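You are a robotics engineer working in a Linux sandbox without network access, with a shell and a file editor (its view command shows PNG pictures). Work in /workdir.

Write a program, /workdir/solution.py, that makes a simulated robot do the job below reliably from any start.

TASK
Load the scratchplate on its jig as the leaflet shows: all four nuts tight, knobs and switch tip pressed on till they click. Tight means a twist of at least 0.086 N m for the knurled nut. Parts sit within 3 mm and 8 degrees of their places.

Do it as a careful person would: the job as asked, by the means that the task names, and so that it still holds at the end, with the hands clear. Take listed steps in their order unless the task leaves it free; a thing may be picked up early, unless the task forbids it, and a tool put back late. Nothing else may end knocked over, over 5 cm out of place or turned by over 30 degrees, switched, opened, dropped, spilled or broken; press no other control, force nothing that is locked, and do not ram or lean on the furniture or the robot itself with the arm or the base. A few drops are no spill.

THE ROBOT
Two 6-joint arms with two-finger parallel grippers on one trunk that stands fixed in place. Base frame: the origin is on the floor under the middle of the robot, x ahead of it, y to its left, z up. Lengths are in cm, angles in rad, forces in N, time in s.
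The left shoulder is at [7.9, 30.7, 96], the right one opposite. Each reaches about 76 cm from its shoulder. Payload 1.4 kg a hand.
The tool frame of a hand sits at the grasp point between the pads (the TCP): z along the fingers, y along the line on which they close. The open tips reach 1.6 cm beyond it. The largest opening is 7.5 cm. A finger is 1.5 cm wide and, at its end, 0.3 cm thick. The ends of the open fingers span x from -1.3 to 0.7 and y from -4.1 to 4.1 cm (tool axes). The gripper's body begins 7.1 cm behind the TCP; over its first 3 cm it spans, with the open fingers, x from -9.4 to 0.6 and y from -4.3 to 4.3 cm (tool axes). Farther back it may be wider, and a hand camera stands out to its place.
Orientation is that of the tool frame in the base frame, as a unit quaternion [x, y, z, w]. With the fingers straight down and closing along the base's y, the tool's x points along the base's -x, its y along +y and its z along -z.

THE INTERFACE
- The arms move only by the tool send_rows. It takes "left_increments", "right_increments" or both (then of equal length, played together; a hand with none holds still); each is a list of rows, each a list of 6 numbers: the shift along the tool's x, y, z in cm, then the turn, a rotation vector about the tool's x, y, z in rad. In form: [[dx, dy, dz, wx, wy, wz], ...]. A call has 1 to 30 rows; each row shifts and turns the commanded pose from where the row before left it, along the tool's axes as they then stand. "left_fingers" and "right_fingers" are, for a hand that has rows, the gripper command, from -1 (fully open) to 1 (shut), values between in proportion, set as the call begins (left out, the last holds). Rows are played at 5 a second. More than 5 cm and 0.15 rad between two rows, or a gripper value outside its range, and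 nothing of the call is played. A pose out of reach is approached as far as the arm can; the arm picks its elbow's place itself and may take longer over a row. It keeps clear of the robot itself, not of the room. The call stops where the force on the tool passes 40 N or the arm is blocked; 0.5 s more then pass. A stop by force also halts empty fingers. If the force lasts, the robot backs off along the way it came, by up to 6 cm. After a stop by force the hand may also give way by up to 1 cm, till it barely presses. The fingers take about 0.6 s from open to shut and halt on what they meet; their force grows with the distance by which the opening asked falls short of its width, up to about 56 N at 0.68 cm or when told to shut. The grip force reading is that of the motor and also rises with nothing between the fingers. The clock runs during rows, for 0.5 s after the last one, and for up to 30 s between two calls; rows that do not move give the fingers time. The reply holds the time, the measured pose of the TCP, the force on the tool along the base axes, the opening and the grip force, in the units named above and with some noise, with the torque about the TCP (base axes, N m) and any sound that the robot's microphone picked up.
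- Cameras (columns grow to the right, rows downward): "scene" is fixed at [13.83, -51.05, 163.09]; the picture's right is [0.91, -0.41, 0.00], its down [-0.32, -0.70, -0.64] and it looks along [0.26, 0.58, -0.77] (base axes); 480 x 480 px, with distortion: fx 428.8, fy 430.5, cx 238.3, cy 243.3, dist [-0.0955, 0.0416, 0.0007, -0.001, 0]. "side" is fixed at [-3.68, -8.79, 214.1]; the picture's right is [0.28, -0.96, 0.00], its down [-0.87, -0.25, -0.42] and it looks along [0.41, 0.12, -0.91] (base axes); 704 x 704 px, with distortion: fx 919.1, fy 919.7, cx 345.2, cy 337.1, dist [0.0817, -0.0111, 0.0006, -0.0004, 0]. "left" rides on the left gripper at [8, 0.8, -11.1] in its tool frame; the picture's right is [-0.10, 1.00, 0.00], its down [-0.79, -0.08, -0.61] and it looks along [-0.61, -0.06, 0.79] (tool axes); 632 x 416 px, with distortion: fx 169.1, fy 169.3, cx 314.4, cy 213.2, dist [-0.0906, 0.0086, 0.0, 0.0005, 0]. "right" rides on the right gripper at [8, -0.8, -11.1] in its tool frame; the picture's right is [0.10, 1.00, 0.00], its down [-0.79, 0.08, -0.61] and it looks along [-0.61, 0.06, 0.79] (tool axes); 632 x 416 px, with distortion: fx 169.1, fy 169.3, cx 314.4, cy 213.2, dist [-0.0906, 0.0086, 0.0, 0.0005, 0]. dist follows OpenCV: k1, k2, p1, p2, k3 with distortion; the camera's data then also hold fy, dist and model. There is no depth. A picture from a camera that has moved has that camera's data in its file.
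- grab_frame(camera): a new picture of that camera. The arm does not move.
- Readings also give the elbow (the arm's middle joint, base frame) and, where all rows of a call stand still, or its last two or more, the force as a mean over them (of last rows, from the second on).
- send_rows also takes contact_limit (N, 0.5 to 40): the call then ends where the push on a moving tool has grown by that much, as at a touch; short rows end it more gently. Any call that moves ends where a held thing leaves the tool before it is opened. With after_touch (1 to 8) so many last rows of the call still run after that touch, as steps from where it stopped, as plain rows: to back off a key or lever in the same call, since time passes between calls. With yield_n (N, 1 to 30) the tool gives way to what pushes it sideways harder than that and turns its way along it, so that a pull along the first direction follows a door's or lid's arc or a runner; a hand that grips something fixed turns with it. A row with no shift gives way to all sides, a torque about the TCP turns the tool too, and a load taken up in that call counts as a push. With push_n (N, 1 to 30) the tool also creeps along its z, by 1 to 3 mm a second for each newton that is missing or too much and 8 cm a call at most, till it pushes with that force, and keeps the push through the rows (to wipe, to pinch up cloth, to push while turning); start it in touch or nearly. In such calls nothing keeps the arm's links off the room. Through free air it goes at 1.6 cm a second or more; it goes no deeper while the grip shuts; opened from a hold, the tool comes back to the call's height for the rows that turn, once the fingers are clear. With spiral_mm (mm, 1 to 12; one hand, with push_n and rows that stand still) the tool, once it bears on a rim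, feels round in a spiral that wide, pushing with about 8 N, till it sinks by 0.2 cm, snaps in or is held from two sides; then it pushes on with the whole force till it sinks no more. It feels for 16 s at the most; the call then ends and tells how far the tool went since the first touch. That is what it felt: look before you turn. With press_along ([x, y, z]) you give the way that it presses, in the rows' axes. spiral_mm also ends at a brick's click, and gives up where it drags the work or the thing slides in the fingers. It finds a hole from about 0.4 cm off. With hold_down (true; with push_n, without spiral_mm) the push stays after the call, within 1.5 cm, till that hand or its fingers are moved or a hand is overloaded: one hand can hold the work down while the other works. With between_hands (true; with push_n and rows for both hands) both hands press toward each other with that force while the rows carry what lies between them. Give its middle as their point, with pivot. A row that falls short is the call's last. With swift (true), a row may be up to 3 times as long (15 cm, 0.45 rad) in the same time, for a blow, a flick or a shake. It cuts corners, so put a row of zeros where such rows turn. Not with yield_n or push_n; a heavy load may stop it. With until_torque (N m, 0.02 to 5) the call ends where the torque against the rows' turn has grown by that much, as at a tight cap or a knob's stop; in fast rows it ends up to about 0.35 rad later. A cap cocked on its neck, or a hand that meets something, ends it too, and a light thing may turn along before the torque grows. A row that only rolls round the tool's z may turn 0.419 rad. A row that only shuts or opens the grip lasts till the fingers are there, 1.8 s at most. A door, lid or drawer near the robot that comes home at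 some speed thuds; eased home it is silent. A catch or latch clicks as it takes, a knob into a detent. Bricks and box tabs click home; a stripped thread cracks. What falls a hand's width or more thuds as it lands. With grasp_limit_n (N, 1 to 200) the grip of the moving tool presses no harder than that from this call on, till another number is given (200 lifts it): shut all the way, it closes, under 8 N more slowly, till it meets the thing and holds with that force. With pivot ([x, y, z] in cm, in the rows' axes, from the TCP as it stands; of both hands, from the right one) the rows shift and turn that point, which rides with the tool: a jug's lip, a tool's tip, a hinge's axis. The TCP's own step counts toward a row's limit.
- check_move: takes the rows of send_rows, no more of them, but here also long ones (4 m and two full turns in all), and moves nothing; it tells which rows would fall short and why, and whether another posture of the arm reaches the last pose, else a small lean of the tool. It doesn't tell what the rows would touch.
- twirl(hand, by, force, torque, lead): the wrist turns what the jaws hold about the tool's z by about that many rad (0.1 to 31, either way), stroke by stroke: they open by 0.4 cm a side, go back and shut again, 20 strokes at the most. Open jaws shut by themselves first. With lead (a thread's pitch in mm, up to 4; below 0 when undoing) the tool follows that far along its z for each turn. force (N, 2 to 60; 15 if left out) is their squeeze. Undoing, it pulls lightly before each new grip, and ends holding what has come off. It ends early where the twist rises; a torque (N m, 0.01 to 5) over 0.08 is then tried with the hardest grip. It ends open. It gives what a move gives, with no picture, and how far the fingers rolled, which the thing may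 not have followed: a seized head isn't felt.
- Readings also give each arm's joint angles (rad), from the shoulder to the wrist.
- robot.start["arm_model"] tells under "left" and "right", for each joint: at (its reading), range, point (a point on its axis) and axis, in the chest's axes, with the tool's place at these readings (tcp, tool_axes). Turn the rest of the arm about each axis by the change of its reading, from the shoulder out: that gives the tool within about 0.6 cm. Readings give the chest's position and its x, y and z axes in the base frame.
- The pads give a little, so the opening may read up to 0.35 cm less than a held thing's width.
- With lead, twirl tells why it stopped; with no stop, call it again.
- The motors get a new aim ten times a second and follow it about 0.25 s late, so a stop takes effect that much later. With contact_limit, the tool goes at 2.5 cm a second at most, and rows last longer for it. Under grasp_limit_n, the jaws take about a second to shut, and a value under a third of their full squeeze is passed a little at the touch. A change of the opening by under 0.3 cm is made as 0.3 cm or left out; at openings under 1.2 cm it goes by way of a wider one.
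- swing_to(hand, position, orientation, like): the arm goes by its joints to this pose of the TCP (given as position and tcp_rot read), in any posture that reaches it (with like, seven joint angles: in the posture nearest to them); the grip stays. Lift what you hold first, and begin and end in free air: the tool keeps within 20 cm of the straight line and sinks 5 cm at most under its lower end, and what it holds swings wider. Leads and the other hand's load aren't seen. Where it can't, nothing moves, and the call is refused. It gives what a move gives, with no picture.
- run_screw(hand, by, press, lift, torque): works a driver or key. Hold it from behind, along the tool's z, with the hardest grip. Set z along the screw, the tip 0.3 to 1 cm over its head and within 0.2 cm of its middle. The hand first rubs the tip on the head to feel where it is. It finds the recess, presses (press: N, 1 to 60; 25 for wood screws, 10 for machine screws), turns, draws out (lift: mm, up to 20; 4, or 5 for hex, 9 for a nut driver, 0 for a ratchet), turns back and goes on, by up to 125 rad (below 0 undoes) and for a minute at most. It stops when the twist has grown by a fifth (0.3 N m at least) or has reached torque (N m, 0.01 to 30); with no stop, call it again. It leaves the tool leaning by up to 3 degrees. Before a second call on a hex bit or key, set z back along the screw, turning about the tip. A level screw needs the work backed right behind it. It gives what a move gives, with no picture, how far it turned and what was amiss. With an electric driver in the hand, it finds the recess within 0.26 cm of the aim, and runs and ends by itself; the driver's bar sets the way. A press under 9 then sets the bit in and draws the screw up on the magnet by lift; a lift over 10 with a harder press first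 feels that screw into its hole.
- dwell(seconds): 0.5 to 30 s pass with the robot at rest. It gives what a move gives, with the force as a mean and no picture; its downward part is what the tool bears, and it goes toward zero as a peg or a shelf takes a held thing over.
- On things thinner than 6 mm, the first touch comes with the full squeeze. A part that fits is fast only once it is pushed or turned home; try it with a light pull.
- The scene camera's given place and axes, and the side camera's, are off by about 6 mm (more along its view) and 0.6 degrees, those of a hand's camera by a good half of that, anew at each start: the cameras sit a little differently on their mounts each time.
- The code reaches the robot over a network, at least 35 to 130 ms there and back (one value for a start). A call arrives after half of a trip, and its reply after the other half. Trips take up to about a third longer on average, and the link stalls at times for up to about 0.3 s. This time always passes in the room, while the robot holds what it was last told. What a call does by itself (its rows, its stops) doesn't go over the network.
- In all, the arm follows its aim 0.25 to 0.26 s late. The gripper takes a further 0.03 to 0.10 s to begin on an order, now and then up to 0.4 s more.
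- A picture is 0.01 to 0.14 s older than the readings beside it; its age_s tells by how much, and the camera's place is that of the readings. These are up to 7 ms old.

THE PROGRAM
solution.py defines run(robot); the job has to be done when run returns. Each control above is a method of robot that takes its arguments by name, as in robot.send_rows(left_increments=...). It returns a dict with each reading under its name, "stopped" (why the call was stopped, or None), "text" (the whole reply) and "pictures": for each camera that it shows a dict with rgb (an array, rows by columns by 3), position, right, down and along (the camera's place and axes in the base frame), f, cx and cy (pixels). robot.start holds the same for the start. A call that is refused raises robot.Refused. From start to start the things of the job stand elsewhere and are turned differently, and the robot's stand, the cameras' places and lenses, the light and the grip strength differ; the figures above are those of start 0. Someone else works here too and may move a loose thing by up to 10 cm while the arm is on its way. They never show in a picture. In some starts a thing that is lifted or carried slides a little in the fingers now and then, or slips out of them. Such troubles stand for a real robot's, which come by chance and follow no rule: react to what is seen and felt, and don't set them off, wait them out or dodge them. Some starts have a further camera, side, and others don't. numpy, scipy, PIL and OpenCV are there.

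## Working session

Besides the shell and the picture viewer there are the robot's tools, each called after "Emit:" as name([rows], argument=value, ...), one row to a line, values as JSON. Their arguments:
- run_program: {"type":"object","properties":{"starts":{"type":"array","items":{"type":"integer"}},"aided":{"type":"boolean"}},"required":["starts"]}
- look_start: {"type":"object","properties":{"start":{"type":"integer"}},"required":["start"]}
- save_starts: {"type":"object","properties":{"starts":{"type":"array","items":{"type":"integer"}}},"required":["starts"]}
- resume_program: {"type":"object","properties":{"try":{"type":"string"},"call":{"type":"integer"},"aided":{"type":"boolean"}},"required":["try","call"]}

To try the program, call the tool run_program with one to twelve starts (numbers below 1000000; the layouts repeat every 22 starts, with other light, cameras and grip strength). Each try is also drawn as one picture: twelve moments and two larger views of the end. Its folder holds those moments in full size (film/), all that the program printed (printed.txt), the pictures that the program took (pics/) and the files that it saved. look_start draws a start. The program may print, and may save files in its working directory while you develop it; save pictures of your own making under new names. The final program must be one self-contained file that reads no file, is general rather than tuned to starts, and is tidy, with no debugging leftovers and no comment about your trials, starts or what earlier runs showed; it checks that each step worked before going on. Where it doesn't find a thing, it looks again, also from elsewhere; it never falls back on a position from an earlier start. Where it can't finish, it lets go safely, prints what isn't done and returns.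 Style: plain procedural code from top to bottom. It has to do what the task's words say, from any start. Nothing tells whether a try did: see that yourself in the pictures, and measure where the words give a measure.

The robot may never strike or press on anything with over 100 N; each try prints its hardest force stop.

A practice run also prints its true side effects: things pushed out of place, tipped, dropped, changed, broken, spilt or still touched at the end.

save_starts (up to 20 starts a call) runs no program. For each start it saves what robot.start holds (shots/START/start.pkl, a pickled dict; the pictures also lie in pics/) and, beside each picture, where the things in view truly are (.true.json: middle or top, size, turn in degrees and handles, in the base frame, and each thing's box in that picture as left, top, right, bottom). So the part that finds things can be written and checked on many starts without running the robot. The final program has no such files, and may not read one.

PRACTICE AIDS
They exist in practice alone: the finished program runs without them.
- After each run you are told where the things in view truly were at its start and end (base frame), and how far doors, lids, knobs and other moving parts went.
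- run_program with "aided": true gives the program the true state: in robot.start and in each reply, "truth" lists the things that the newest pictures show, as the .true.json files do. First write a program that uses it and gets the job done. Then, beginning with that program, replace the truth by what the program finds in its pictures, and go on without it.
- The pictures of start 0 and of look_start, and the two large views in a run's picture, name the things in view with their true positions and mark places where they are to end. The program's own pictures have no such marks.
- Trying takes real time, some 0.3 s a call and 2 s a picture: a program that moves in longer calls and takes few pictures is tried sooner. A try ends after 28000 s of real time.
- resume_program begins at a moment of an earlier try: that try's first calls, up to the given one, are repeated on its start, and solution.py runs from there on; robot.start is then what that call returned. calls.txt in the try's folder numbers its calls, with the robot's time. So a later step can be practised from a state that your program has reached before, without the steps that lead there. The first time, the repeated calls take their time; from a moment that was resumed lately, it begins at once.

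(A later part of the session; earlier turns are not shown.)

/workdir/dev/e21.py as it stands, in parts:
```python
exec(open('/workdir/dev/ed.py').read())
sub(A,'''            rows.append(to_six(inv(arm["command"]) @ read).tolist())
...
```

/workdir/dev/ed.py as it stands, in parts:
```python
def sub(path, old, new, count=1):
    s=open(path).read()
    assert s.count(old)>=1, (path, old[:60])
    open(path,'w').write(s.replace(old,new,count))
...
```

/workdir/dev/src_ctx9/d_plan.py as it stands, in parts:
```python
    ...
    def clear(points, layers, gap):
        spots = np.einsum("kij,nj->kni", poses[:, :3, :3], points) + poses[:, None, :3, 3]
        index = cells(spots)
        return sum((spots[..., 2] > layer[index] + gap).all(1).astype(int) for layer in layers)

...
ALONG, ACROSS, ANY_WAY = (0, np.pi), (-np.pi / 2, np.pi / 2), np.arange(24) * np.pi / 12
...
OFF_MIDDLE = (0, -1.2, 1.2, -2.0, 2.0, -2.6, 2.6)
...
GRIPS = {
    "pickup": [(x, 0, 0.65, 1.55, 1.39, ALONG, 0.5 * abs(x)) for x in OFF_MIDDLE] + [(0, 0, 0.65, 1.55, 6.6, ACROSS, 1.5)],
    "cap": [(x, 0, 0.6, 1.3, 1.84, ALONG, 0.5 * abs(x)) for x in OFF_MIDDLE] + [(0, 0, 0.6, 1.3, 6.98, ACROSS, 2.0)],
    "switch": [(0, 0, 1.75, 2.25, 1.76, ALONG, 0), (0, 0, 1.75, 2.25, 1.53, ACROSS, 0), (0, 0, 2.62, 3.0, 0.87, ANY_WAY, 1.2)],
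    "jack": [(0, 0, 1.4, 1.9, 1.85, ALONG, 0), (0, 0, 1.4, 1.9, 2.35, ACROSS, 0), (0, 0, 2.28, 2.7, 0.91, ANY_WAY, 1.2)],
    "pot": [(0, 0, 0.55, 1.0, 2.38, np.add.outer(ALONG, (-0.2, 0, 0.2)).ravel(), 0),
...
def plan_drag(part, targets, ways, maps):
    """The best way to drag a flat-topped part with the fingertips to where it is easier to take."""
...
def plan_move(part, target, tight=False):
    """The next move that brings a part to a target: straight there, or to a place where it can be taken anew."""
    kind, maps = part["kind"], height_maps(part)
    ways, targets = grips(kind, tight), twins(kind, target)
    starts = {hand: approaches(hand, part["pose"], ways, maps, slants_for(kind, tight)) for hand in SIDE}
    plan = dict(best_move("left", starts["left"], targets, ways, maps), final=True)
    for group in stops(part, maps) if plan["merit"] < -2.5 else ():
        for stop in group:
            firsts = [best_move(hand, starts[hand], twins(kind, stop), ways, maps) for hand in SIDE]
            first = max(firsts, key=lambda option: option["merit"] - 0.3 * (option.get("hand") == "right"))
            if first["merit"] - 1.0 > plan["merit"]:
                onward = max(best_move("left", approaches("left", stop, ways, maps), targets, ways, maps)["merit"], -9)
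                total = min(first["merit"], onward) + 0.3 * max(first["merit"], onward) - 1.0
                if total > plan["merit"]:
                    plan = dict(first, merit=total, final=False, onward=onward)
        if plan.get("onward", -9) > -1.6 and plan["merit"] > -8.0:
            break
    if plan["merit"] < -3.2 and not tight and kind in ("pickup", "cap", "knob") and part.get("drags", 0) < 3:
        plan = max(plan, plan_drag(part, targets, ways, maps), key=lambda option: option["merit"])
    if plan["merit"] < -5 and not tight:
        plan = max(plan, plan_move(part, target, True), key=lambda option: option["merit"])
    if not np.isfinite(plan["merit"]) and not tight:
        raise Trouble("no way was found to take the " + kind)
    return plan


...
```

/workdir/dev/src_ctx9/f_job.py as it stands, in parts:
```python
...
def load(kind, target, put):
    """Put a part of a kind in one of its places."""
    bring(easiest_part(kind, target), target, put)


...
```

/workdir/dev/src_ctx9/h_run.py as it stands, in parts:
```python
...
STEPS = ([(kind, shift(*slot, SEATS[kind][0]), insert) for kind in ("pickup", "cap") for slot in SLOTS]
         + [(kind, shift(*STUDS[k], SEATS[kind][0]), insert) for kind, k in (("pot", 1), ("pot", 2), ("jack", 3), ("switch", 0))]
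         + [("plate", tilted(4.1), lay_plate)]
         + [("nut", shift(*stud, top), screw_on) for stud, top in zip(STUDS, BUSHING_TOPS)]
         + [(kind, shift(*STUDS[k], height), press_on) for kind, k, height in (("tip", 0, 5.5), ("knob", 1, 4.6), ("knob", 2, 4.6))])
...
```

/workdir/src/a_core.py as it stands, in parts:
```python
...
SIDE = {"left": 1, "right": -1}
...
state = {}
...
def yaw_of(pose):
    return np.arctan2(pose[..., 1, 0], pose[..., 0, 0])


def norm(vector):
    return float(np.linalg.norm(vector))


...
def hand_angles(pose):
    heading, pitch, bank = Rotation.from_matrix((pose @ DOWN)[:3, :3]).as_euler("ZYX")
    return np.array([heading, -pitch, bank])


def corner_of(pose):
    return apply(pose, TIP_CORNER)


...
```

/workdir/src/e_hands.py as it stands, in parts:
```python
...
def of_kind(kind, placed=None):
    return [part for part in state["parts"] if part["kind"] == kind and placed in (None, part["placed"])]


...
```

```bash
cd /workdir && cat src/f_job.py src/g_fasten.py src/h_run.py dev/hooks.py dev/off.py dev/x1.py dev/w20.py
```

```text
# ------------------------------------------------------------- loose fits

# For each kind: the height of its underside when seated and when it first meets what takes it,
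# and how far to turn it to and fro when it does not go in.
SEATS = {"pickup": (2.2, 2.6, 0.012), "cap": (2.47, 4.1, 0.012), "switch": (1.03, 2.6, 0.04), "pot": (2.12, 2.6, 0.06),
         "jack": (1.4, 2.6, 0.04)}
HOLE_GRID = np.stack(np.meshgrid(*[np.linspace(-0.48, 0.48, 25)] * 2, indexing="ij"), -1)


def come_over(hand, hover):
    """Carry the held part to a pose just over its place; False if it has slid in the fingers."""
    travel(hand, raised(hover, 1.1) @ inv(state[hand]["held"]["grip"]))
    if slid(hand, look(hand)):
        return False
    align(hand, hover)
    return True


def next_spot(tries, heading=0.0):
    """Where to aim for a hole, from its supposed place, after tries that missed: pairs of the aim and the spot touched.

    The place is least sure along the heading, which is the way that the camera looks."""
    chance = (1 + ((HOLE_GRID @ turn(2, heading)[:2, :2]) ** 2 / (0.11, 0.055)).sum(-1)) ** -3
    for _, touched in tries:
        chance = chance * (1 - 0.85 * np.exp(-((HOLE_GRID - touched[:2]) ** 2).sum(-1) / 0.013))
    likeliest = HOLE_GRID.reshape(-1, 2)[np.argmax(cv2.GaussianBlur(chance, (0, 0), 1.5))]
    return likeliest - sum((touched[:2] - aim for aim, touched in tries[-4:]), np.zeros(2)) / (len(tries[-4:]) + 1.5)


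def peck(hand, tool, lift, depth):
    """Lift the hand, come down at a pose and press lightly there."""
    path = [raised(state[hand]["aim"], lift + 0.12), raised(tool, lift), raised(tool, lift)] if lift else []
    path += [raised(tool, z) for z in (0.2, 0.05, -0.12, -0.12, -0.12)]
    glide(hand, path, [0] * (len(path) - 2) + [depth / 2, depth], 0.5)
    carry(hand, where(hand))


def lower(hand, target, rim, twist=0.0):
    """Bring the held part past the rim at which it may catch, down to a target; False if it does not get there."""
    part, tries = state[hand]["held"], []
    drop = rim - target[2, 3]
    on_rim, hover = raised(target, drop), raised(target, drop + 0.2)
    if not come_over(hand, hover):
        return False
    lifted = True
    for attempt in range(18):
        aim, yaw = next_spot(tries, hand_angles(state[hand]["aim"])[0]), twist * min(attempt / 3, 2) * np.sin(2.4 * attempt)
        peck(hand, shift(*aim) @ on_rim @ turn(2, yaw) @ inv(part["grip"]), 0 if lifted else 0.35, 0.3)
        touched = part["pose"][:3, 3] - on_rim[:3, 3]
        note("    peck", aim, yaw, touched)
        entered = touched[2] < max([-0.21] + [spot[2] - 0.25 for _, spot in tries])
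        tries.append((aim, touched))
        if entered:
            descend(hand, shift(*touched[:2]) @ raised(target, -0.15) @ turn(2, yaw) @ inv(part["grip"]), 0.06)
            view = look(hand, steady=False)
            note("  down", to_six(inv(target) @ part["pose"]), view["agree"], tr(part))
            if part["pose"][2, 3] < target[2, 3] + min(0.32, 0.62 * drop) and misfit(part, target)[0] < 0.5:
                return True
        lifted = entered or attempt % 6 == 5
        if lifted:
            move(hand, raised(hover, 0.2) @ inv(part["grip"]), step=0.4, rest=2)
            if slid(hand, look(hand)):
                return False
            align(hand, hover)
    return False


def insert(hand, target):
    """Lower the held part into its pocket, or a cap over its pickup, and let go."""
    part = state[hand]["held"]
    if not lower(hand, target, *SEATS[part["kind"]][1:]):
        return False
    let_go(hand)
    part["pose"] = target
    note("  seated", tr(part))
    return True


def easiest_part(kind, target):
    """The loose part of a kind that is easiest to bring to a target. If none is known, it is looked for."""
    def ease(part):
        try:
            return plan_move(part, target)["merit"]
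        except Trouble:
            return -np.inf

    loose = of_kind(kind, False) or [dict(kind=kind, pose=shift(*HANDY), placed=False)]
    return max(loose, key=ease) if len(loose) > 1 else loose[0]


def load(kind, target, put):
    """Put a part of a kind in one of its places."""
    bring(easiest_part(kind, target), target, put)


# --------------------------------------------------------------- the plate

PLATE_TOP = 3.85
BUSHING_TOPS = (4.32, 4.32, 4.32, 4.45)
HOLE_MIDDLES = np.c_[STUDS + SLOTS, np.zeros(7)]


def tilted(height):
    """The plate's pose at a height over the studs, with its far side raised so that the fingers stay clear of the caps."""
    return shift(-4.8, 0, height + 0.12) @ turn(1, -0.11) @ shift(4.8, 0, -0.12)


def held_plate(hand, steady=True):
    """Look where the held plate is; returns how well its edges fit and where its stud holes are."""
    plate, view = state[hand]["held"], look(hand, steady)
    plate["pose"], fit = fit_plate([view], plate["pose"], level_frame(view["tool"], apply(view["tool"], (0, 0, 1))))
    plate["grip"] = inv(view["tool"]) @ plate["pose"]
    holes = apply(plate["pose"], HOLE_MIDDLES[:4] + [0, 0, 0.12]) - HOLE_MIDDLES[:4] - [0, 0, 0.12]
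    note("  plate", fit, holes.mean(0), holes[:, 2], to_six(plate["pose"])[3:], view["agree"], tr(plate))
    return fit, holes


def plate_is_handy(hand):
    """Whether the hand can bring the plate down, as it now lies in the fingers."""
    plate = state[hand]["held"]
    return np.isfinite(merit(hand, (tilted(4.6) @ inv(plate["grip"]))[None], plate["width"], height_maps(plate))[0])


def thread_plate(hand):
    """Lower the held plate over the shafts; False if it has slid too far in the fingers."""
    plate = state[hand]["held"]
    travel(hand, tilted(6.7) @ inv(plate["grip"]))
    for _ in range(14):
        fit, holes = held_plate(hand)
        aside, highest = np.linalg.norm(holes[:, :2], axis=1).max(), holes[:3, 2].max()
        if fit < 0.42 or not plate_is_handy(hand):
            return False
        if highest < 5.5 and aside < 0.35:
            return True
        if 6.0 < highest < 6.45 and aside < 0.11:
            descend(hand, tilted(5.1) @ inv(plate["grip"]), 0.02)
        else:
            settle(hand, raised(state[hand]["aim"], max(0, 6.2 - highest)), tilted(6.2) @ inv(plate["grip"]),
                   step=0.5, within=0.06, tries=2)
    return False


def hook_plate(hand):
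    """Peck with the threaded plate till its holes have passed the rims of the bushings."""
    plate, tries = state[hand]["held"], []
    settle(hand, tilted(4.7) @ inv(plate["grip"]), step=0.3, within=0.07, tries=2)
    held_plate(hand)
    for _ in range(24):
        aim = np.clip(next_spot(tries), -0.25, 0.25)
        tool = shift(*aim) @ tilted(4.32) @ inv(plate["grip"])
        glide(hand, [raised(state[hand]["aim"], 0.6)] * bool(tries) + [raised(tool, z) for z in (0.35, 0.35, 0.2, 0.1)]
              + [shift(0.05 * np.cos(2 * k), 0.05 * np.sin(2 * k), -0.05 * k) @ tool for k in range(7)] + [raised(tool, -0.35)], 0.0, 0.5)
        fit, holes = held_plate(hand, False)
        note("    peck", aim)
        if (holes[:, 2] < np.array(BUSHING_TOPS) - 0.13).all() or fit < 0.42 or not plate_is_handy(hand):
            return
        tries.append((aim, holes.mean(0)))


def fingertips_on(hand, point):
    """The most upright pose in which the open fingers stand on the plate to both sides of a point."""
    leans = np.arange(0.1, 0.95, 0.05)
    poses = hand_pose(point, 0.0, leans)
    return poses[np.argmax(merit(hand, raised(poses, 0.1), 4.9, height_maps(of_kind("plate")[0])) - leans)]


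def knead(hand, plate, spot, size, phase):
    """Press lightly on the plate with the fingertips, and drag it to and fro through its place in ever other directions."""
    touch = apply(plate["pose"], [*spot, 0.25])
    tool = fingertips_on(hand, [*spot, touch[2]])
    on_plate = shift(*(touch[:2] - spot)) @ tool
    travel(hand, raised(on_plate, 0.5))
    glide(hand, [raised(on_plate, 0.2), on_plate, on_plate, on_plate, tool, tool], [0, 0, 0.2, 0.3, 0.3, 0.3], 0.5)
    steps = np.arange(1, 25)
    ways, angles = size * np.sin(steps * np.pi / 4), phase + 0.14 * steps
    glide(hand, shift(ways * np.cos(angles), ways * np.sin(angles)) @ tool, 0.3 - 0.12 * np.sin(steps * np.pi / 2) ** 2, 0.5)
    note("    knead", spot, size, corner_of(where(hand))[2] - touch[2], lag(hand)[:3])
    if corner_of(where(hand))[2] < touch[2] - 0.17:
        descend(hand, raised(tool, PLATE_TOP - 0.3 - touch[2]), 0.1)
    move(hand, raised(tool, 0.7), step=0.4)


def lay_plate(hand, _):
    """Put the plate on, and work it down over the bushings and the caps with the fingertips."""
    plate, target = state[hand]["held"], shift(0, 0, POST_TOP)
    if not thread_plate(hand):
        return False
    hook_plate(hand)
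    let_go(hand)
    plate["pose"] = raised(target, 0.35)
    state["ground"] = np.maximum(state["ground"], np.float32(1.3) * state["stand"])
    for attempt in range(14):
        try:
            travel(hand, fingertips_on(hand, (-4.0, 0, 7.2)), 4.9)
            found, fit = fit_plate([look(hand)], plate["pose"], plate["pose"])
            plate["pose"] = found if fit > 0.45 else raised(target, 0.5)
            rises = apply(plate["pose"], HOLE_MIDDLES)[:, 2] - POST_TOP
            note("  laid", fit, to_six(inv(target) @ plate["pose"]), rises, tr(plate))
            if rises.max() < 0.22 and misfit(plate, target)[0] < 0.25:
                plate["pose"] = target
                return True
            spots = [(-4.5, 0), (-4.3, -4.8)] if rises[:4].max() > 0.55 and attempt % 4 < 3 else [(-2.4, 2.0), (2.5, 2.0), (-2.4, -3.6)]
            knead(hand, plate, np.array(spots[attempt % len(spots)]), (0.25, 0.4, 0.55)[attempt % 3], 1.3 * attempt)
        except Blocked:
            back_off()
    raise Trouble("the plate does not go down")


# ---------------------------------------------------- nuts, knobs and tip

SHAFT_TOPS = (5.96, 5.72, 5.72)
PITCH = 0.075
NUT_TWIST = 0.15
NUT_OPENING = 2.4


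def stud_at(target):
    return int(np.argmin([norm(target[:2, 3] - stud) for stud in STUDS]))


def free_arc(hand, stud, tool, maps):
    """The first and last heading of the widest clockwise arc round a stud that a tool pose about the origin can follow."""
    headings = outward(hand, stud) + np.arange(1.8, -1.81, -0.1)
    poses = flat(*stud, headings) @ tool
    elbows = inverse(hand, read_pose(hand, poses))[0][:, 2]
    free = (arm_room(hand, poses) > 0.1) & (elbows > 0.72) & (clearance(raised(poses, 0.15), NUT_OPENING + 0.3, maps) > 0)
    runs = [run for run in np.split(np.arange(len(free)), np.flatnonzero(np.diff(free)) + 1) if free[run[0]]]
    run = max(runs, key=len, default=[18])
    spare = max(0, len(run) - 25) // 2
    return headings[run[spare]], headings[run[-1 - spare]]


def nut_arc(hand, stud):
    """A tool pose about the origin for turning a nut, as upright as the reach allows, and the ends of its arc."""
    maps, options = height_maps(), []
    for lean in np.arange(0.1, 0.8, 0.05):
        tool = pad_pose(lean, PLATE_TOP + 0.02, PLATE_TOP + 0.4)
        first, last = free_arc(hand, stud, tool, maps)
        options.append((np.log(first - last + 0.01) - 2.5 * lean, tool, first, last))
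    _, tool, first, last = max(options, key=lambda option: option[0])
    if first - last < 0.3:
        raise Trouble("a nut is out of reach")
    return tool, first, last


def swing(hand, stud, tool, heading, step, wait, shake=0, **options):
    """Turn the hand round a stud to a heading, by step a row and after some rows of waiting; returns how far it got."""
    arm = state[hand]
    start = heading + wrap(hand_angles(arm["aim"])[0] - heading)
    headings = np.r_[[start] * wait, np.linspace(start, heading, int(abs(heading - start) / step) + 2)[1:]]
    poses = flat(*stud, headings) @ tool
    reads = list(commands(hand, poses))
    if step < 0.15:
        reads = fine_steps(hand, arm["command"], reads)
    arm["aim"] = poses[-1]
    play(hand, reads + (shaken(hand, reads[-1], shake, 0.6) if shake else []), swift=step > 0.15, **options)
    return abs(wrap(hand_angles(arm["aim"])[0] - start))


def has_nut(hand):
    return abs(reading(hand, "gripper_width") - 1.48) < 0.2


def run_down(hand, stud, tool, first, last, height):
    """Run a nut nearly down from a height, in quick strokes with a light grip; False if the fingers keep missing it."""
    misses = 0
    while height > PLATE_TOP + 0.05 and misses < 3:
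        level = raised(tool, max(0.08, height - PLATE_TOP - 0.2))
        angle = swing(hand, stud, level, last, 0.3, 1, opening=1.25, grasp_limit_n=200)
        misses = 0 if has_nut(hand) else misses + 1
        height -= has_nut(hand) * angle * PITCH / (2 * np.pi)
        swing(hand, stud, level, first, 0.3, 1, 3, opening=NUT_OPENING)
        learn(hand, 0.4)
    return misses < 3


def tighten(hand, stud, tool, first, last):
    """Turn a nut on with a hard grip, till twice in a row the twist passes what is asked for."""
    firm = misses = 0
    for _ in range(24):
        angle = swing(hand, stud, tool, max(last, first - 1.6), 0.14, 4, opening=0, grasp_limit_n=50, until_torque=NUT_TWIST)
        resists = "torque" in (state["reply"]["stopped"] or "") or reading(hand, "wrist_torque")[2] > NUT_TWIST + 0.15
        firm, misses = ((firm + 1) * resists, 0) if has_nut(hand) else (firm, misses + 1)
        note("    tighten", angle, resists, reading(hand, "gripper_width"), reading(hand, "wrist_torque")[2], lag(hand)[:3])
        if firm == 2 or misses == 2:
            break
        swing(hand, stud, raised(tool, 0.04), first, 0.28, 3, 4, opening=NUT_OPENING, grasp_limit_n=200)
        note("    back", lag(hand)[:3], state[hand]["lead"][:3])
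        if norm(lag(hand)[:3]) > 0.45:
            break
        learn(hand, 0.3)
    fingers(hand, NUT_OPENING, rows=4)
    return firm == 2


def nut_height(hand, nut, stud):
    """How high on its stud the nut is seen, and how well its edges fit there."""
    view = look(hand)
    pose, fit = max((search_pose([view], SHAPES["nut"], nudges(shift(*stud, z), 0.05, 3), surroundings(nut))
                     for z in np.arange(PLATE_TOP - 0.1, 4.6, 0.05)), key=lambda found: found[1])
    note("  nut at", pose[2, 3], fit, view["agree"], tr(nut))
    return pose[2, 3], fit


def set_on_bushing(hand, target):
    """Bring the held nut down on its bushing, over the shaft where there is one."""
    index = stud_at(target)
    if index < len(SHAFT_TOPS):
        return lower(hand, target, SHAFT_TOPS[index])
    if not come_over(hand, raised(target, 0.35)):
        return False
    return descend(hand, raised(target, -0.15) @ inv(state[hand]["held"]["grip"]), 0.02)


def screw_on(hand, target):
    """Set the held nut on its bushing, start it, run it down and tighten it."""
    nut, index = state[hand]["held"], stud_at(target)
    stud, top = STUDS[index], BUSHING_TOPS[index]
    tool = inv(nut["grip"])
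    tool = turn(2, -hand_angles(tool)[0]) @ shift(0, 0, top) @ tool
    first, last = free_arc(hand, stud, tool, height_maps(nut))
< truncated lines 324-388 >
...screw_on) for stud, top in zip(STUDS, BUSHING_TOPS)]
         + [(kind, shift(*STUDS[k], height), press_on) for kind, k, height in (("tip", 0, 5.5), ("knob", 1, 4.6), ("knob", 2, 4.6))])


def withdraw():
    """Put down what is still held, and take both arms away."""
    for hand in SIDE:
        for action in ([put_aside] if state[hand]["held"] else []) + [park]:
            try:
                action(hand)
            except (Trouble, state["robot"].Refused):
                if state[hand]["held"]:
                    fingers(hand, state[hand]["held"]["width"] + 1.0)
                    state[hand]["held"] = None
                back_off()


def run(robot):
    begin(robot)
    done = 0
    try:
        survey()
        for step in STEPS:
            load(*step)
            done += 1
            checkpoint(step[0])
        print("The scratchplate is loaded.")
    except (Trouble, robot.Refused) as trouble:
        print("Stopped because %s. Not done: %s." % (trouble, ", ".join(step[0] for step in STEPS[done:])))
    withdraw()


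import pickle as _pk, time as _time
LIMIT=[3300,620];_LOG=open('views.pks','wb');cv2.setNumThreads(1);_OUT=open('out.txt','w');_T0=_time.time();_CALLS=[0]
np.set_printoptions(precision=3,suppress=True,linewidth=200)
def note(*w):
    print(f"[{_CALLS[0]} {state['reply']['time_s']:.0f}s]",*[round(x,3) if isinstance(x,float) else x for x in w],file=_OUT,flush=True)
class _Spy:
    def __init__(s,r): s.r=r;s.start=r.start;s.Refused=r.Refused
    def __getattr__(s,n):
        f=getattr(s.r,n)
        def g(**k):
            x=f(**k);_CALLS[0]+=1
            if x.get('time_s',0)>LIMIT[0] or x.get('time_s',0)>state.get('ck_t',0)+LIMIT[1]: raise RuntimeError('dev time limit')
            if n!='grab_frame':
                L=[l for l in x['text'].split('\n') if not l.startswith(('time_s','left_','right_','chest','left joints','right joints','stops so far'))]
                if L and n!='check_move': note('  TEXT',n,' | '.join(L)[:600])
            if 'truth' in x and x['truth']: state['truth']=x['truth']
            return x
        return g
_look0=look
def look(*a,**k):
    v=_look0(*a,**k);v['call']=_CALLS[0];v['mount']=state[v['hand']]['mount'];v['bench']=state['bench'];v['truth']=state.get('truth')
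    _pk.dump(dict({k:x for k,x in v.items() if k not in('soft','tones','grain','tints','solids')},parts=[dict(p,views=[]) for p in state['parts']],held=[p is state[v['hand']]['held'] for p in state['parts']]),_LOG);_LOG.flush();return v
def save():
    for p in state['parts']: p['views']=[]
    _pk.dump({k:v for k,v in state.items() if k not in('robot',)},open('state.pkl','wb'))
    import resource;note('real',_time.time()-_T0,'cpu',_time.process_time(),'rss',resource.getrusage(0).ru_maxrss//1024)
def truth(name):
    return [inv(state['bench'])@flat(t['centre'][0],t['centre'][1],rad(t['yaw']),74) for t in state['robot'].start['truth'] if name in t['name']]
main=run
def run(robot):
    import traceback
    try: main(_Spy(robot))
    except Exception: print(traceback.format_exc()[-150:]);note(traceback.format_exc())
    save()
def tr(part):
    kind=part['kind'];T=[t for t in state.get('truth',[]) if {'pickup':'coil','pot':'potent','tip':'tip','switch':'toggle'}.get(kind,kind) in t['name']]
    if not T: return None
    n=[t['centre'] for t in state['robot'].start['truth'] if 'nut' in t['name']]
    B=state['bench']
    if abs(yaw_of(B))<0.1 and len(n)==4: B=shift(n[0][0]+20.7,max(c[1] for c in n)+19.4,74)
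    t=min(T,key=lambda t:norm(apply(inv(B),t['centre'])[:2]-part['pose'][:2,3]))
    return 'T',apply(inv(B),t['centre'])[:2].round(2).tolist(),t['yaw'],t['tilt'],np.round(np.array(t['foot_top_z'])-74,2).tolist()
def checkpoint(w=''):
    state['ck_t']=state['reply']['time_s']
    _pk.dump(dict({k:v for k,v in state.items() if k not in('robot','reply')},parts=[dict(p,views=[]) for p in state['parts']]),open('ck%d.pkl'%_CALLS[0],'wb'));note('CK',w,state['left']['lead'])
def resume(robot,path,call):
    state.clear();state.update(_pk.load(open('/workdir/runs/'+path,'rb')));state.update(robot=robot,reply=robot.start,ck_t=robot.start['time_s']);_CALLS[0]=call
    for h in SIDE: state[h].setdefault('doubt',9.0);state[h].setdefault('barred',[]);state[h].setdefault('practised',bool(state[h]['sights']))
    for p in state['parts']: p.setdefault('views',[])
import sys,pickle,glob,os,json
_src=''.join(open(f).read() for f in sorted(glob.glob('/workdir/src/[a-y]_*.py')))
exec(compile(_src,'SRC','exec'))
np.set_printoptions(precision=3,suppress=True,linewidth=200)
def views(run,calls=None):
    if os.path.exists(f'/workdir/runs/{run}/views.pks'):
        V=[];f=open(f'/workdir/runs/{run}/views.pks','rb')
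        try:
            while 1: V.append(pickle.load(f))
        except (EOFError,pickle.UnpicklingError): pass
    else: V=pickle.load(open(f'/workdir/runs/{run}/views.pkl','rb'))
    if calls is not None: V=[v for v in V if v['call'] in calls]
    for v in V: v['soft']=cv2.GaussianBlur(v['rgb'].astype(np.float32),(0,0),0.7)
    return V
def load_state(run):
    state.clear(); state.update(pickle.load(open(f'/workdir/runs/{run}/state.pkl','rb')))
def sheet(ims,n,path='/workdir/v/a.png'):
    H=max(i.shape[0] for i in ims);W=max(i.shape[1] for i in ims)
    ims=[np.pad(i,((0,H-i.shape[0]),(0,W-i.shape[1]),(0,0))) for i in ims]
    while len(ims)%n: ims.append(np.zeros_like(ims[0]))
    cv2.imwrite(path,np.clip(np.vstack([np.hstack(ims[i:i+n]) for i in range(0,len(ims),n)]),0,255)[:,:,::-1].astype(np.uint8))
def zoom(v,p,size=6,N=300,gain=1.0,lines=()):
    """virtual pinhole, upright, aimed at bench point p; size cm across"""
    c=v['pose'][:3,3];p=np.array(p,float);z=(p-c)/norm(p-c);x=np.cross(z,[0,0,1.]);x/=norm(x);y=np.cross(z,x)
    g=(np.arange(N)-N/2+.5)*size/N
    P=p+g[None,:,None]*x+g[:,None,None]*y
    im=np.clip(sample(v['rgb'].astype('f4'),pixels(v,P))*gain,0,255).astype(np.uint8).copy()
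    for L,col in lines:
        d=np.asarray(L,float)-c;k=norm(p-c)/(d@z);uv=np.c_[d@x*k,d@y*k]*N/size+N/2-.5
        cv2.polylines(im,[np.round(uv*16).astype(np.int32)],True,col,1,cv2.LINE_AA,4)
    return im
def label(im,t):
    cv2.putText(im,str(t),(3,14),0,0.45,(255,255,0),1,cv2.LINE_AA);return im
def old_views(run):
    V=views(run)
    for v in V: v['pose']=shift(0,0,0.2)@v['pose']
    return V
def top(v,z,x0,x1,y0,y1,s,gain=1.):
    im,ok=from_above(v,z,np.arange(x1,x0,-1/s),np.arange(y1,y0,-1/s)); return np.clip(im*ok[...,None]*gain,0,255).astype('u1')
def grid(im,x1,y1,s,step):
    im=im.copy()
    for x in np.arange(np.floor(x1/step)*step,x1-im.shape[0]/s,-step):
        r=int(round((x1-x)*s)); im[r:r+1,::4]=255; cv2.putText(im,'%g'%x,(0,r-1),0,0.35,(255,255,0),1)
    for y in np.arange(np.floor(y1/step)*step,y1-im.shape[1]/s,-step):
        c=int(round((y1-y)*s)); im[::4,c:c+1]=255; cv2.putText(im,'%g'%y,(c+1,10),0,0.35,(255,255,0),1)
    return im
def zoom_fit(v,shape,pose,size=6,N=300,gain=1.3,others=(),at=None):
    rows=shown_edges(v,shape,pose,others)
    p=apply(pose,[0,0,0 if isinstance(shape,np.ndarray) else max(s['top'] for s in shape)/2]) if at is None else np.array(at,float)
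    im=zoom(v,p,size,N,gain)
    c=v['pose'][:3,3];z=(p-c)/norm(p-c);x=np.cross(z,[0,0,1.]);x/=norm(x);y=np.cross(z,x)
    d=apply(pose,rows[:,0])-c;k=norm(p-c)/(d@z);uv=np.c_[d@x*k,d@y*k]*N/size+N/2-.5
    for q in uv: cv2.circle(im,tuple(np.round(q*16).astype(int)),14,(255,0,255),-1,cv2.LINE_AA,4)
    return im
YAW0={'pickup':90,'cap':90,'switch':90,'pot':90,'jack':90,'nut':0,'knob':0}
NAME={'coil':'pickup','pickup cap':'cap','switch':'switch','potent':'pot','jack':'jack','nut':'nut','knob':'knob','plate':'plate'}
def truths(v,run=None):
    out=[]
    T=v['truth'] if run is None else [t for w in run for t in (w['truth'] or [])]
    for t in {tuple(t['centre']):t for t in T}.values():
        k=[b for a,b in NAME.items() if a in t['name']][0]
        out.append((k,inv(v['bench'])@flat(t['centre'][0],t['centre'][1],rad(t['yaw']+90),t['foot_top_z'][0])))
    return out
def show(v,k=1,extra=()):
    im=cv2.resize(v['rgb'],None,fx=k,fy=k,interpolation=cv2.INTER_CUBIC).copy()
    cs,_=cv2.findContours(cv2.resize(v['hidden'],None,fx=k,fy=k),cv2.RETR_LIST,cv2.CHAIN_APPROX_NONE);cv2.drawContours(im,cs,-1,(0,255,255),1)
    for pts,col in [(JIG_EDGES[:,0],(255,0,255))]+list(extra):
        for q in pixels(v,pts)[apply(inv(v['pose']),pts)[:,2]>1]: cv2.circle(im,tuple(np.round(((q+.5)*k-.5)*16).astype(int)),10,col,-1,cv2.LINE_AA,4)
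    return im
def plot(series,W=420,H=300,title=''):
    """series: list of (x,y)"""
    im=np.full((H,W,3),30,np.uint8);X=np.concatenate([np.ravel(s[0]) for s in series]);Y=np.concatenate([np.ravel(s[1]) for s in series])
    x0,x1,y0,y1=X.min(),X.max()+1e-9,Y.min(),Y.max()+1e-9
    f=lambda x,y:np.c_[10+(np.asarray(x)-x0)/(x1-x0)*(W-20),H-10-(np.asarray(y)-y0)/(y1-y0)*(H-40)]
    for L in (([x0,x1],[0,0]),([0,0],[y0,y1])): cv2.polylines(im,[f(*L).astype(np.int32)],False,(90,90,90))
    for s,c in zip(series,[(255,80,80),(80,255,80),(100,150,255),(255,255,0),(255,0,255),(0,255,255)]*5):
        P=f(s[0],s[1]);cv2.polylines(im,[(P*16).astype(np.int32)],False,c,1,cv2.LINE_AA,4)
        for p in P: cv2.circle(im,tuple((p*16).astype(int)),24,c,-1,cv2.LINE_AA,4)
    return label(im,'%s x %.3g..%.3g y %.3g..%.3g'%(title,x0,x1,y0,y1))
KN={'pickup':'coil','cap':'cap','pot':'potent','switch':'toggle','jack':'jack','nut':'nut','knob':'knob','plate':'plate'}
def true_bench(run):
    st=pickle.load(open('/workdir/shots/%d/start.pkl'%(int(run.split('start')[1])%22),'rb'))
    import re
    T=json.load(open(glob.glob('/workdir/shots/%d/pics/*scene.true.json'%(int(run.split('start')[1])%22))[0]))
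    T=T if isinstance(T,list) else T['things']
    n=np.array([t['centre'] for t in T if 'nut' in t['name']]);y=rad([t for t in T if 'nut' in t['name']][0]['yaw']+90)
    return flat(*n.mean(0)[:2],y,74)@shift(20.7,25.1)
OFF={'pot':0.35}
def true_of(v,part,B):
    """upright truth pose nearest to a part"""
    kind=part['kind'];T=[t for t in v['truth'] or [] if KN.get(kind,'zz') in t['name']]
    if not T: return None
    t=min(T,key=lambda t:norm(apply(inv(B),t['centre'])[:2]-part['pose'][:2,3]))
    P=inv(B)@flat(t['centre'][0],t['centre'][1],rad(t['yaw']+90),t['foot_top_z'][0])@shift(OFF.get(kind,0),0)
    if kind not in('pot','plate') and abs(wrap(yaw_of(P)-yaw_of(part['pose'])))>1.6: P=P@turn(2,np.pi)
    return P
def held_of(v): return [p for p,h in zip(v['parts'],v['held']) if h][0]

def layout():
    import json,glob
    mine=np.array([t['centre'][:2] for t in state['robot'].start['truth'] if 'coil' in t['name'] or 'cap' in t['name'] or 'jack' in t['name']])
    def d(n):
        T=json.load(open(glob.glob('/workdir/shots/%d/pics/*scene.true.json'%n)[0]));T=T if isinstance(T,list) else T['things']
        P=np.array([t['centre'][:2] for t in T]);return np.linalg.norm(mine[:,None]-P,axis=2).min(1).mean()
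    return min(range(22),key=d)
def drop_test(seed,kinds):
    rng=np.random.default_rng(seed);survey()
    for kind in kinds:
        checkpoint('DROPTEST '+kind)
        try:
            part=min([p for p in of_kind(kind,False) if not p.get('used')],key=lambda p:norm(p['pose'][:2,3]-HANDY));part['used']=1
            maps=height_maps(part);ways=grips(kind,False)
            for _ in range(3):
                plan=best_move('left',approaches('left',part['pose'],ways,maps),twins(kind,shift(-14,-4,8)),ways,maps)
                if pick(part,plan): break
            G=free_places(kind,np.eye(4),maps);spot=[g[0][:2,3] for g in G if g[0][0,3]>-20][0]
            if kind=='nut' and rng.random()<0.5: spot=np.array([-1.5,-9.])
            pose=hand_pose((*spot,7.0 if kind!='nut' else 5),rng.uniform(-0.5,0.5),rng.uniform(0.1,0.5),rng.choice([-1,1])*rng.uniform(0.6,1.0)*(kind!='nut'))
            travel('left',easiest('left',(*spot,9.0)));move('left',pose,rest=3);carry('left',where('left'))
            fingers('left',6.0);state['left']['held']=None;state['parts']=[p for p in state['parts'] if p is not part]
            move('left',easiest('left',(*spot,11.0)),rest=2);look('left');note('FELL',kind,part['pose'][:3,3],tr(part))
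            seek(part)
            for _ in range(6):
                note('STANCE',kind,part['pose'][2,2],tr(part))
                if upright(part): break
                plan=plan_righting(part);note('plan',plan['hand'],plan['merit'])
                if pick(part,plan): set_down(plan['hand'],plan['target']);seek(part)
        except Exception as e:
            import traceback;note('FAILED',traceback.format_exc()[-300:])
            if 'dev time' in str(e): raise
            if state['left']['held']: fingers('left',6.0);state['left']['held']=None
            back_off()
_main=main
def main(robot):
    begin(robot);n=layout();note('LAYOUT',n)
    if n==0: drop_test(0,['cap','knob','pot','pickup','nut','jack','switch','cap','knob','nut'])
    elif n==3: drop_test(1,['knob','cap','switch','jack','nut','pickup','pot','cap','knob','pickup'])
    else: _main(robot)
exec(open('dev/off.py').read())
import re
# (run, first call of seek, last call, kind, true xy, true tilt)
C=[('66',53,65,'cap',(-20.4,-12.3),0),('66',77,89,'knob',(-24.06,-11.14),90),('66',101,113,'knob',(-15.1,-17.6),90),('66',125,137,'knob',(-18.6,-6.0),180),
('66',139,151,'pot',(-10,-33.5),0),('66',163,175,'pot',(-11.3,-3.1),90),('66',185,197,'pot',(-11.5,-3.4),90),('66',208,220,'pot',(-11.9,-3.6),90),('66',232,244,'pot',(-12.8,-4),90),
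('66',255,267,'pickup',(-16.8,-1.6),0),('66',295,307,'jack',(-18.6,-8.6),90),('66',320,332,'jack',(-21.3,-4.2),0),('66',344,356,'switch',(-18.5,-4.7),62),('66',403,415,'nut',(-15.1,-8.9),0),
('69',53,65,'knob',(-16,-2.7),90),('69',77,89,'knob',(-13.8,-2.4),0),('69',100,112,'cap',(-18.6,-12.8),180),('69',123,136,'switch',(-16.1,-2),90),('69',150,162,'jack',(-17.3,-14.4),90),
('69',192,204,'pickup',(-14.5,-7.2),0),('69',215,233,'pot',(-19.8,-.9),0),('69',306,318,'cap',(-21.8,2.4),0),('69',329,341,'cap',(-18.5,-1),26),('69',396,408,'knob',(-20.25,-7.2),180),('69',420,432,'pickup',(-16.6,2.8),0),
('67',343,359,'pot',(-12.9,-41.9),0),('72',157,167,'cap',(5.5,-15.4),0),('72',175,185,'cap',(5.5,-15.4),0),('72',191,201,'cap',(5.5,-15.4),0),('74',86,98,'pickup',(-20.9,15.4),0),
('70',912,925,'knob',(0.1,-15.6),0),('76',130,143,'cap',(-12.6,15.6),0),('86',94,107,'pickup',(-15.1,13.2),0),('87',93,106,'pickup',(-15.4,14.1),0)]
out=[];last=None
for r,a,b,kind,xy,tilt in C:
    run='024_start'+r
    if run!=last:
        ALL=views(run);last=run;load_state(run);S={k:state[k] for k in('bare','ground','wall','stand')}
    V=[v for v in ALL if a<v['call']<=b]
    out.append(dict(run=r,call=b,kind=kind,xy=xy,tilt=tilt,S=S,parts=V[0]['parts'],V=[{k:x for k,x in v.items() if k in('rgb','f','fy','cx','cy','dist','pose','hidden','mount','opening','call','hand')} for v in V]))
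    print(r,kind,[(v['call'],round(norm(v['pose'][:3,3]-[*xy,1]))) for v in V])
pickle.dump(out,open('dev/seeks.pkl','wb'))
```

```bash
cd /workdir && sed -n 108,171p src/g_fasten.py; sed -n 1,14p src/h_run.py; cat dev/ed.py; cat dev/w10.py; cat dev/w18.py; cp -r src dev/src_ctx10
```

```text
def screw_on(hand, target):
    """Set the held nut on its bushing, start it, run it down and tighten it."""
    nut, index = state[hand]["held"], stud_at(target)
    stud, top = STUDS[index], BUSHING_TOPS[index]
    tool = inv(nut["grip"])
    tool = turn(2, -hand_angles(tool)[0]) @ shift(0, 0, top) @ tool
    first, last = free_arc(hand, stud, tool, height_maps(nut))
    if first > last:
        target = flat(*stud, yaw_of(turn(2, first) @ tool @ nut["grip"]), top)
    if not set_on_bushing(hand, target):
        return False
    if first > last:
        swing(hand, stud, raised(tool, -0.15), last, 0.12, 0)
    let_go(hand)
    nut["pose"], height = target, top - 0.02
    for _ in range(6):
        try:
            tool, first, last = nut_arc(hand, stud)
            note("  arc", hand_angles(tool), first, last)
            start = flat(*stud, first) @ tool
            travel(hand, raised(start, 1.6), NUT_OPENING)
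            nut_height(hand, nut, stud)
            settle(hand, raised(start, 0.3), within=0.08)
            tight = run_down(hand, stud, tool, first, last, height) and tighten(hand, stud, tool, first, last)
            move(hand, raised(state[hand]["aim"], 1.6), step=0.6, rest=2)
        except Blocked:
            fingers(hand, NUT_OPENING)
            back_off()
            continue
        height, fit = nut_height(hand, nut, stud)
        if tight:
            nut["pose"] = shift(*stud, PLATE_TOP)
            return True
        if fit < 0.2:
            state["parts"] = [part for part in state["parts"] if part is not nut]
            return False
    raise Trouble("a nut does not get tight")


def clicked():
    return any("snap" in sound or "click" in sound for sound in state["heard"])


def press_on(hand, target):
    """Put the held knob or tip on its shaft and press, harder and harder, till it clicks."""
    part, state["heard"] = state[hand]["held"], []
    if not lower(hand, target, SHAFT_TOPS[stud_at(target)]) and not clicked():
        return False
    start, rise = where(hand), give(hand, measured(hand))[1]
    for force in range(5, 36, 3):
        carry(hand, where(hand))
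        if clicked() or misfit(part, target)[0] > 0.7:
            break
        glide(hand, [raised(start, corner_of(where(hand))[2] - corner_of(start)[2])] * 2, force * rise, 0.4)
        note("    press", force, where(hand)[:3, 3] - start[:3, 3], part["pose"][2, 3], reading(hand, "ft_force"))
    if not clicked():
        move(hand, where(hand), raised(where(hand), 2.0), step=0.5)
        return False
    let_go(hand)
    part["pose"] = raised(target, -0.1)
    look(hand)
    note("  pressed on", tr(part))
    return True


# ----------------------------------------------------------------- the job

# The leaflet's steps in their order: the kind of part, the pose to bring it to, and how it is fitted there.
STEPS = ([(kind, shift(*slot, SEATS[kind][0]), insert) for kind in ("pickup", "cap") for slot in SLOTS]
         + [(kind, shift(*STUDS[k], SEATS[kind][0]), insert) for kind, k in (("pot", 1), ("pot", 2), ("jack", 3), ("switch", 0))]
         + [("plate", tilted(4.1), lay_plate)]
         + [("nut", shift(*stud, top), screw_on) for stud, top in zip(STUDS, BUSHING_TOPS)]
         + [(kind, shift(*STUDS[k], height), press_on) for kind, k, height in (("tip", 0, 5.5), ("knob", 1, 4.6), ("knob", 2, 4.6))])


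def withdraw():
    """Put down what is still held, and take both arms away."""
def sub(path, old, new, count=1):
    s=open(path).read()
    assert s.count(old)>=1, (path, old[:60])
    open(path,'w').write(s.replace(old,new,count))
def cut(path, start, end, new):
    s=open(path).read();i=s.index(start);j=s.index(end,i) if end else len(s)
    open(path,'w').write(s[:i]+new+s[j:])
A,B,C,D,E,F,G,H=['/workdir/src/'+n+'.py' for n in 'a_core b_see c_parts d_plan e_hands f_job g_fasten h_run'.split()]
exec(open('dev/off.py').read())
import time
def ck(run,c):
    state.clear();state.update(pickle.load(open(f'runs/{run}/ck{c}.pkl','rb')))
for run,c,kind,tg in (('023_start48',993,'knob',STEPS[-1][1]),('023_start50',192,'cap',STEPS[5][1]),('023_start64',242,'pickup',STEPS[2][1]),('023_start44',154,'cap',STEPS[5][1])):
    ck(run,c)
    part=max(of_kind(kind,False),key=lambda p:p['pose'][0,3]);t=time.time();p=plan_move(part,tg)
    print(run,part['pose'][:2,3],round(yaw_of(part['pose']),2),round(p['merit'],2),p['hand'],p.get('drag'),p['approach'][:3,3]*0+corner_of(p['approach']),hand_angles(part['pose']@p['approach']),round(time.time()-t,1))
exec(open('dev/off.py').read())
def ck(run,c):
    state.clear();state.update(pickle.load(open(f'runs/{run}/ck{c}.pkl','rb')))
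ck('024_start72',151)
part=max(of_kind('cap',False),key=lambda p:p['pose'][0,3]);P=part['pose'];print(P[:2,3],yaw_of(P))
if P[0,0]<0: P=P@turn(2,np.pi)
maps=height_maps(part);mapsall=height_maps()
rng=np.random.default_rng(0);N=300000
x=rng.uniform(-3,2,N);y=rng.uniform(-1,1,N);z=rng.uniform(0.5,1.4,N);sk=rng.uniform(-0.5,0.5,N);lean=rng.uniform(0.5,1.05,N);bank=rng.uniform(-0.4,0.4,N)
T=P@hand_pose(np.c_[x,y,z],sk,lean,bank)
room=arm_room('left',T);ok=room>0.04
print('max x by lean',[(round(l,2),x[ok&(abs(lean-l)<0.03)].max().round(2)) for l in (0.7,0.8,0.9,1.0)])
for op in (2.5,2.8,3.2,3.6):
    i=np.flatnonzero(ok)
    a,b=(apply(inv(P)@T[i],(0.6,s*op/2,1.6)) for s in (1,-1))
    g=(a[:,1]*b[:,1]<0)&(np.maximum(a[:,2],b[:,2])<1.4);i=i[g]
    c=np.concatenate([clearance(T[j],op,maps) for j in np.array_split(i,20)]);i=i[c>0];c=c[c>0]
    if not len(i): continue
    d=clearance(T[i],op,mapsall);i=i[d>0];c=c[d>0]
    print(op,len(i),np.bincount(c))
    for k in np.argsort(-(c+3*room[i]-2*abs(bank[i])-abs(sk[i])))[:4]:
        j=i[k];print('   ',c[k],np.array([x[j],y[j],z[j],sk[j],lean[j],bank[j],room[j]]))
```

```bash
cd /workdir && cat > /tmp/e1.py <<'EOF'
exec(open('/workdir/dev/ed.py').read())
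sub(D,'''    "pickup": [(x, 0, 0.65, 1.55, 1.39, ALONG, 0.5 * abs(x)) for x in OFF_MIDDLE] + [(0, 0, 0.65, 1.55, 6.6, ACROSS, 1.5)],
    "cap": [(x, 0, 0.6, 1.3, 1.84, ALONG, 0.5 * abs(x)) for x in OFF_MIDDLE] + [(0, 0, 0.6, 1.3, 6.98, ACROSS, 2.0)],
''','''    "pickup": [(x, 0, 0.65, 1.55, 1.39, ALONG, 0.5 * abs(x)) for x in OFF_MIDDLE] + [(0, 0, 0.65, 1.55, 6.6, ACROSS, 1.5)],
    "cap": [(x, 0, floor, contact, 1.84, ALONG, worse + 0.5 * abs(x)) for x in OFF_MIDDLE
            for floor, contact, worse in ((0.6, 1.3, 0), (1.15, 1.55, 1.2))] + [(0, 0, 0.6, 1.3, 6.98, ACROSS, 2.0)],
''')
sub(D,'''    if plan["merit"] < -3.2 and not tight and kind in ("pickup", "cap", "knob") and part.get("drags", 0) < 3:
        plan = max(plan, plan_drag(part, targets, ways, maps), key=lambda option: option["merit"])
    if plan["merit"] < -5 and not tight:
        plan = max(plan, plan_move(part, target, True), key=lambda option: option["merit"])
    if not np.isfinite(plan["merit"]) and not tight:
''','''    if tight:
        return plan
    if plan["merit"] < -3.2 and kind in ("pickup", "knob") and part.get("drags", 0) < 3:
        plan = max(plan, plan_drag(part, targets, ways, maps), key=lambda option: option["merit"])
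    if plan["merit"] < -5:
        plan = max(plan, plan_move(part, target, True), key=lambda option: option["merit"])
    if not np.isfinite(plan["merit"]) and kind == "cap":
        plan = plan_drag(part, targets, ways, maps)
    if not np.isfinite(plan["merit"]):
''')
EOF
python3 /tmp/e1.py; cat > dev/w21.py <<'EOF'
exec(open('dev/off.py').read())
import time
def ck(run,c):
    state.clear();state.update(pickle.load(open(f'runs/{run}/ck{c}.pkl','rb')))
    for h in SIDE: state[h].setdefault('barred',[])
for run,c,kind,tg in (('024_start72',151,'cap',STEPS[5][1]),('023_start50',192,'cap',STEPS[5][1]),('023_start44',154,'cap',STEPS[5][1])):
    ck(run,c)
    part=max(of_kind(kind,False),key=lambda p:p['pose'][0,3]);t=time.time();p=plan_move(part,tg)
    print(run,part['pose'][:2,3],round(yaw_of(part['pose']),2),round(p['merit'],2),p['hand'],p['final'],p.get('drag'),corner_of(p['approach']),hand_angles(part['pose']@p['approach']),p.get('opening'),round(time.time()-t,1))
    print([(q['kind'],q['pose'][:2,3].round(1).tolist(),round(yaw_of(q['pose']),2)) for q in state['parts'] if norm(q['pose'][:2,3]-part['pose'][:2,3])<9])
EOF
python3 dev/w21.py
```

```text
024_start72 [  5.584 -15.387] 2.75 -5.62 left True None [-1.258 -0.     1.515] [-0.389  0.85   0.   ] 2.9400000000000004 4.6
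[('cap', [5.6, -15.4], np.float64(2.75))]
023_start50 [  5.598 -15.397] 2.75 -5.59 left True None [-1.258 -0.     1.515] [-0.388  0.85   0.   ] 2.9400000000000004 4.6
[('cap', [5.6, -15.4], np.float64(2.75))]
023_start44 [-10.367  -8.485] 1.7 -5.09 left False None [0.    0.381 0.613] [ 0.134  0.7   -0.   ] 7.5 12.2
[('cap', [-10.4, -8.5], np.float64(1.7)), ('switch', [-4.8, -15.2], np.float64(1.49))]
```

```bash
cd /workdir && cat dev/lg.sh; W=170 dev/lg.sh 023_start50 192 260 "peck\|align" | head -50; echo; W=170 dev/lg.sh 023_start44 154 220 "peck\|align" | head -40
```

```text
#!/bin/bash
# lg.sh run fromcall tocall [pattern to drop]
awk -v a=$2 -v b=$3 '{n=substr($1,2)+0; if(n>=a&&n<=b)print}' /workdir/runs/$1/out.txt | grep -v "${4:-zzzz}" | sed -E "s/  +/ /g; s/\[ /[/g; s/ \]/]/g; s/([ [-])0\./\1./g; s/\('T', /T/; s/, /,/g; s/TEXT send_rows//" | cut -c1-${W:-170}
[192 353s] sits? .492 .274 [.08 . .45 . -.129 .] T[2.4,2.0],90.0,0,[2.4,4.3])
[192 353s] CK cap
[192 353s] plan cap left True -6.25
[193 362s] pick cap left [-1.136 .679 .524]
[194 362s] fit .534 .33 [-.097 .042 -. . -. -.005] (77,89)
[196 369s] lag [-.191 .166 -.21 .003 .015 -.001] width .0 1.84 19.5 T[7.1,-14.7],80.0,0,[.0,1.8])
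[198 371s] plan cap left True -6.32
[199 377s] pick cap left [-1.14 .679 .524]
[200 377s] fit .112 .002 [.48 .712 . . . .054] (70,86)
[208 392s] real 413.336 cpu 46.4 rss 270

[154 283s] sits? .569 .464 [.08 -.04 .45 . -.129 .] T[2.5,2.0],90.0,0,[2.4,4.3])
[154 283s] CK cap
[154 283s] plan cap left False -5.094
[155 298s] pick cap left [.134 .7 -.]
[156 298s] fit .636 .109 [.001 -.027 . -. . .004] (219,243)
[158 303s] lag [-.008 -.043 .037 .002 .002 .001] width 6.94 6.98 16.3 T[-10.5,-8.5],7.0,0,[.0,1.8])
[159 303s] held .55 [-.1 -.004 .043 .006 -.007 .003] (155,205)
[161 307s] slid? .71 .712 [.225 -. -.075 . -. -.] [-18.043 -5.025 .536] T[-18.2,-5.0],-60.0,1,[.5,2.4])
[165 315s] plan cap left True -.98
[166 320s] pick cap left [.524 .5 .]
[167 320s] fit .75 .134 [-.015 .095 . -. -. -.004] (140,155)
[169 325s] lag [-.034 -.007 -.033 .002 .002 .] width 1.79 1.84 16.3 T[-18.0,-5.1],-60.0,0,[.0,1.8])
[170 325s] held .708 [.018 .018 .01 .004 -.001 -.002] (114,131)
[172 330s] slid? .515 .526 [.225 . -.15 -. -. -.] [2.543 -3.438 5.412] T[2.5,-3.5],-90.0,0,[5.3,7.2])
[177 339s] down [-.027 -.015 .082 . -.002 .] (264,268) T[2.4,-3.6],-90.0,0,[2.4,4.3])
[182 344s] sits? .561 .426 [-.08 . .45 . .129 .] T[2.5,-3.7],-90.0,0,[2.4,4.3])
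[182 344s] CK cap
[182 344s] plan pot left True -.62
[183 351s] pick pot left [.874 .3 .]
[184 351s] fit .39 .574 [.089 .005 . -. -. .017] (59,69)
[186 357s] lag [-.149 .084 -.206 -.003 -. .003] width .77 .86 43.1 T[-14.3,-28.0],19.0,0,[.0,3.7])
[187 357s] held .419 [.029 -. .184 .011 .003 .051] (0,18)
[190 365s] slid? .4 .395 [-.075 -. .15 . -. -.] [-4.79 .129 3.915] T[-5.3,.2],-89.0,0,[3.9,7.6])
[196 374s] down [.046 -.094 .019 .001 -.01 .003] (222,225) T[-5.3,.0],-89.0,1,[2.1,5.8])
[201 380s] sits? .158 .144 [.08 .08 .45 . -.237 .] T[-5.3,-.1],-90.0,0,[2.1,5.8])
[201 380s] CK pot
[201 380s] plan pot left True -.78
[202 385s] pick pot left [-1.91 .5 -.]
[203 385s] fit .363 .653 [.109 -.042 -. -. -. -.08] (0,0)
[205 390s] lag [-.034 .068 -.186 -.002 .001 -.002] width .77 .86 43.3 T[-14.5,-36.5],79.0,0,[.0,3.7])
[206 390s] held .375 [.174 -.004 .113 .005 . .01] (0,0)
[209 402s] slid? .345 .355 [.3 . -1.5 . .15 -.] [-4.898 -4.918 3.923] T[-5.3,-5.0],-91.0,1,[3.9,7.6])
[220 417s] down [.001 .024 .03 .001 -.005 -.002] (182,188) T[-5.3,-4.8],-91.0,0,[2.1,5.8])
```

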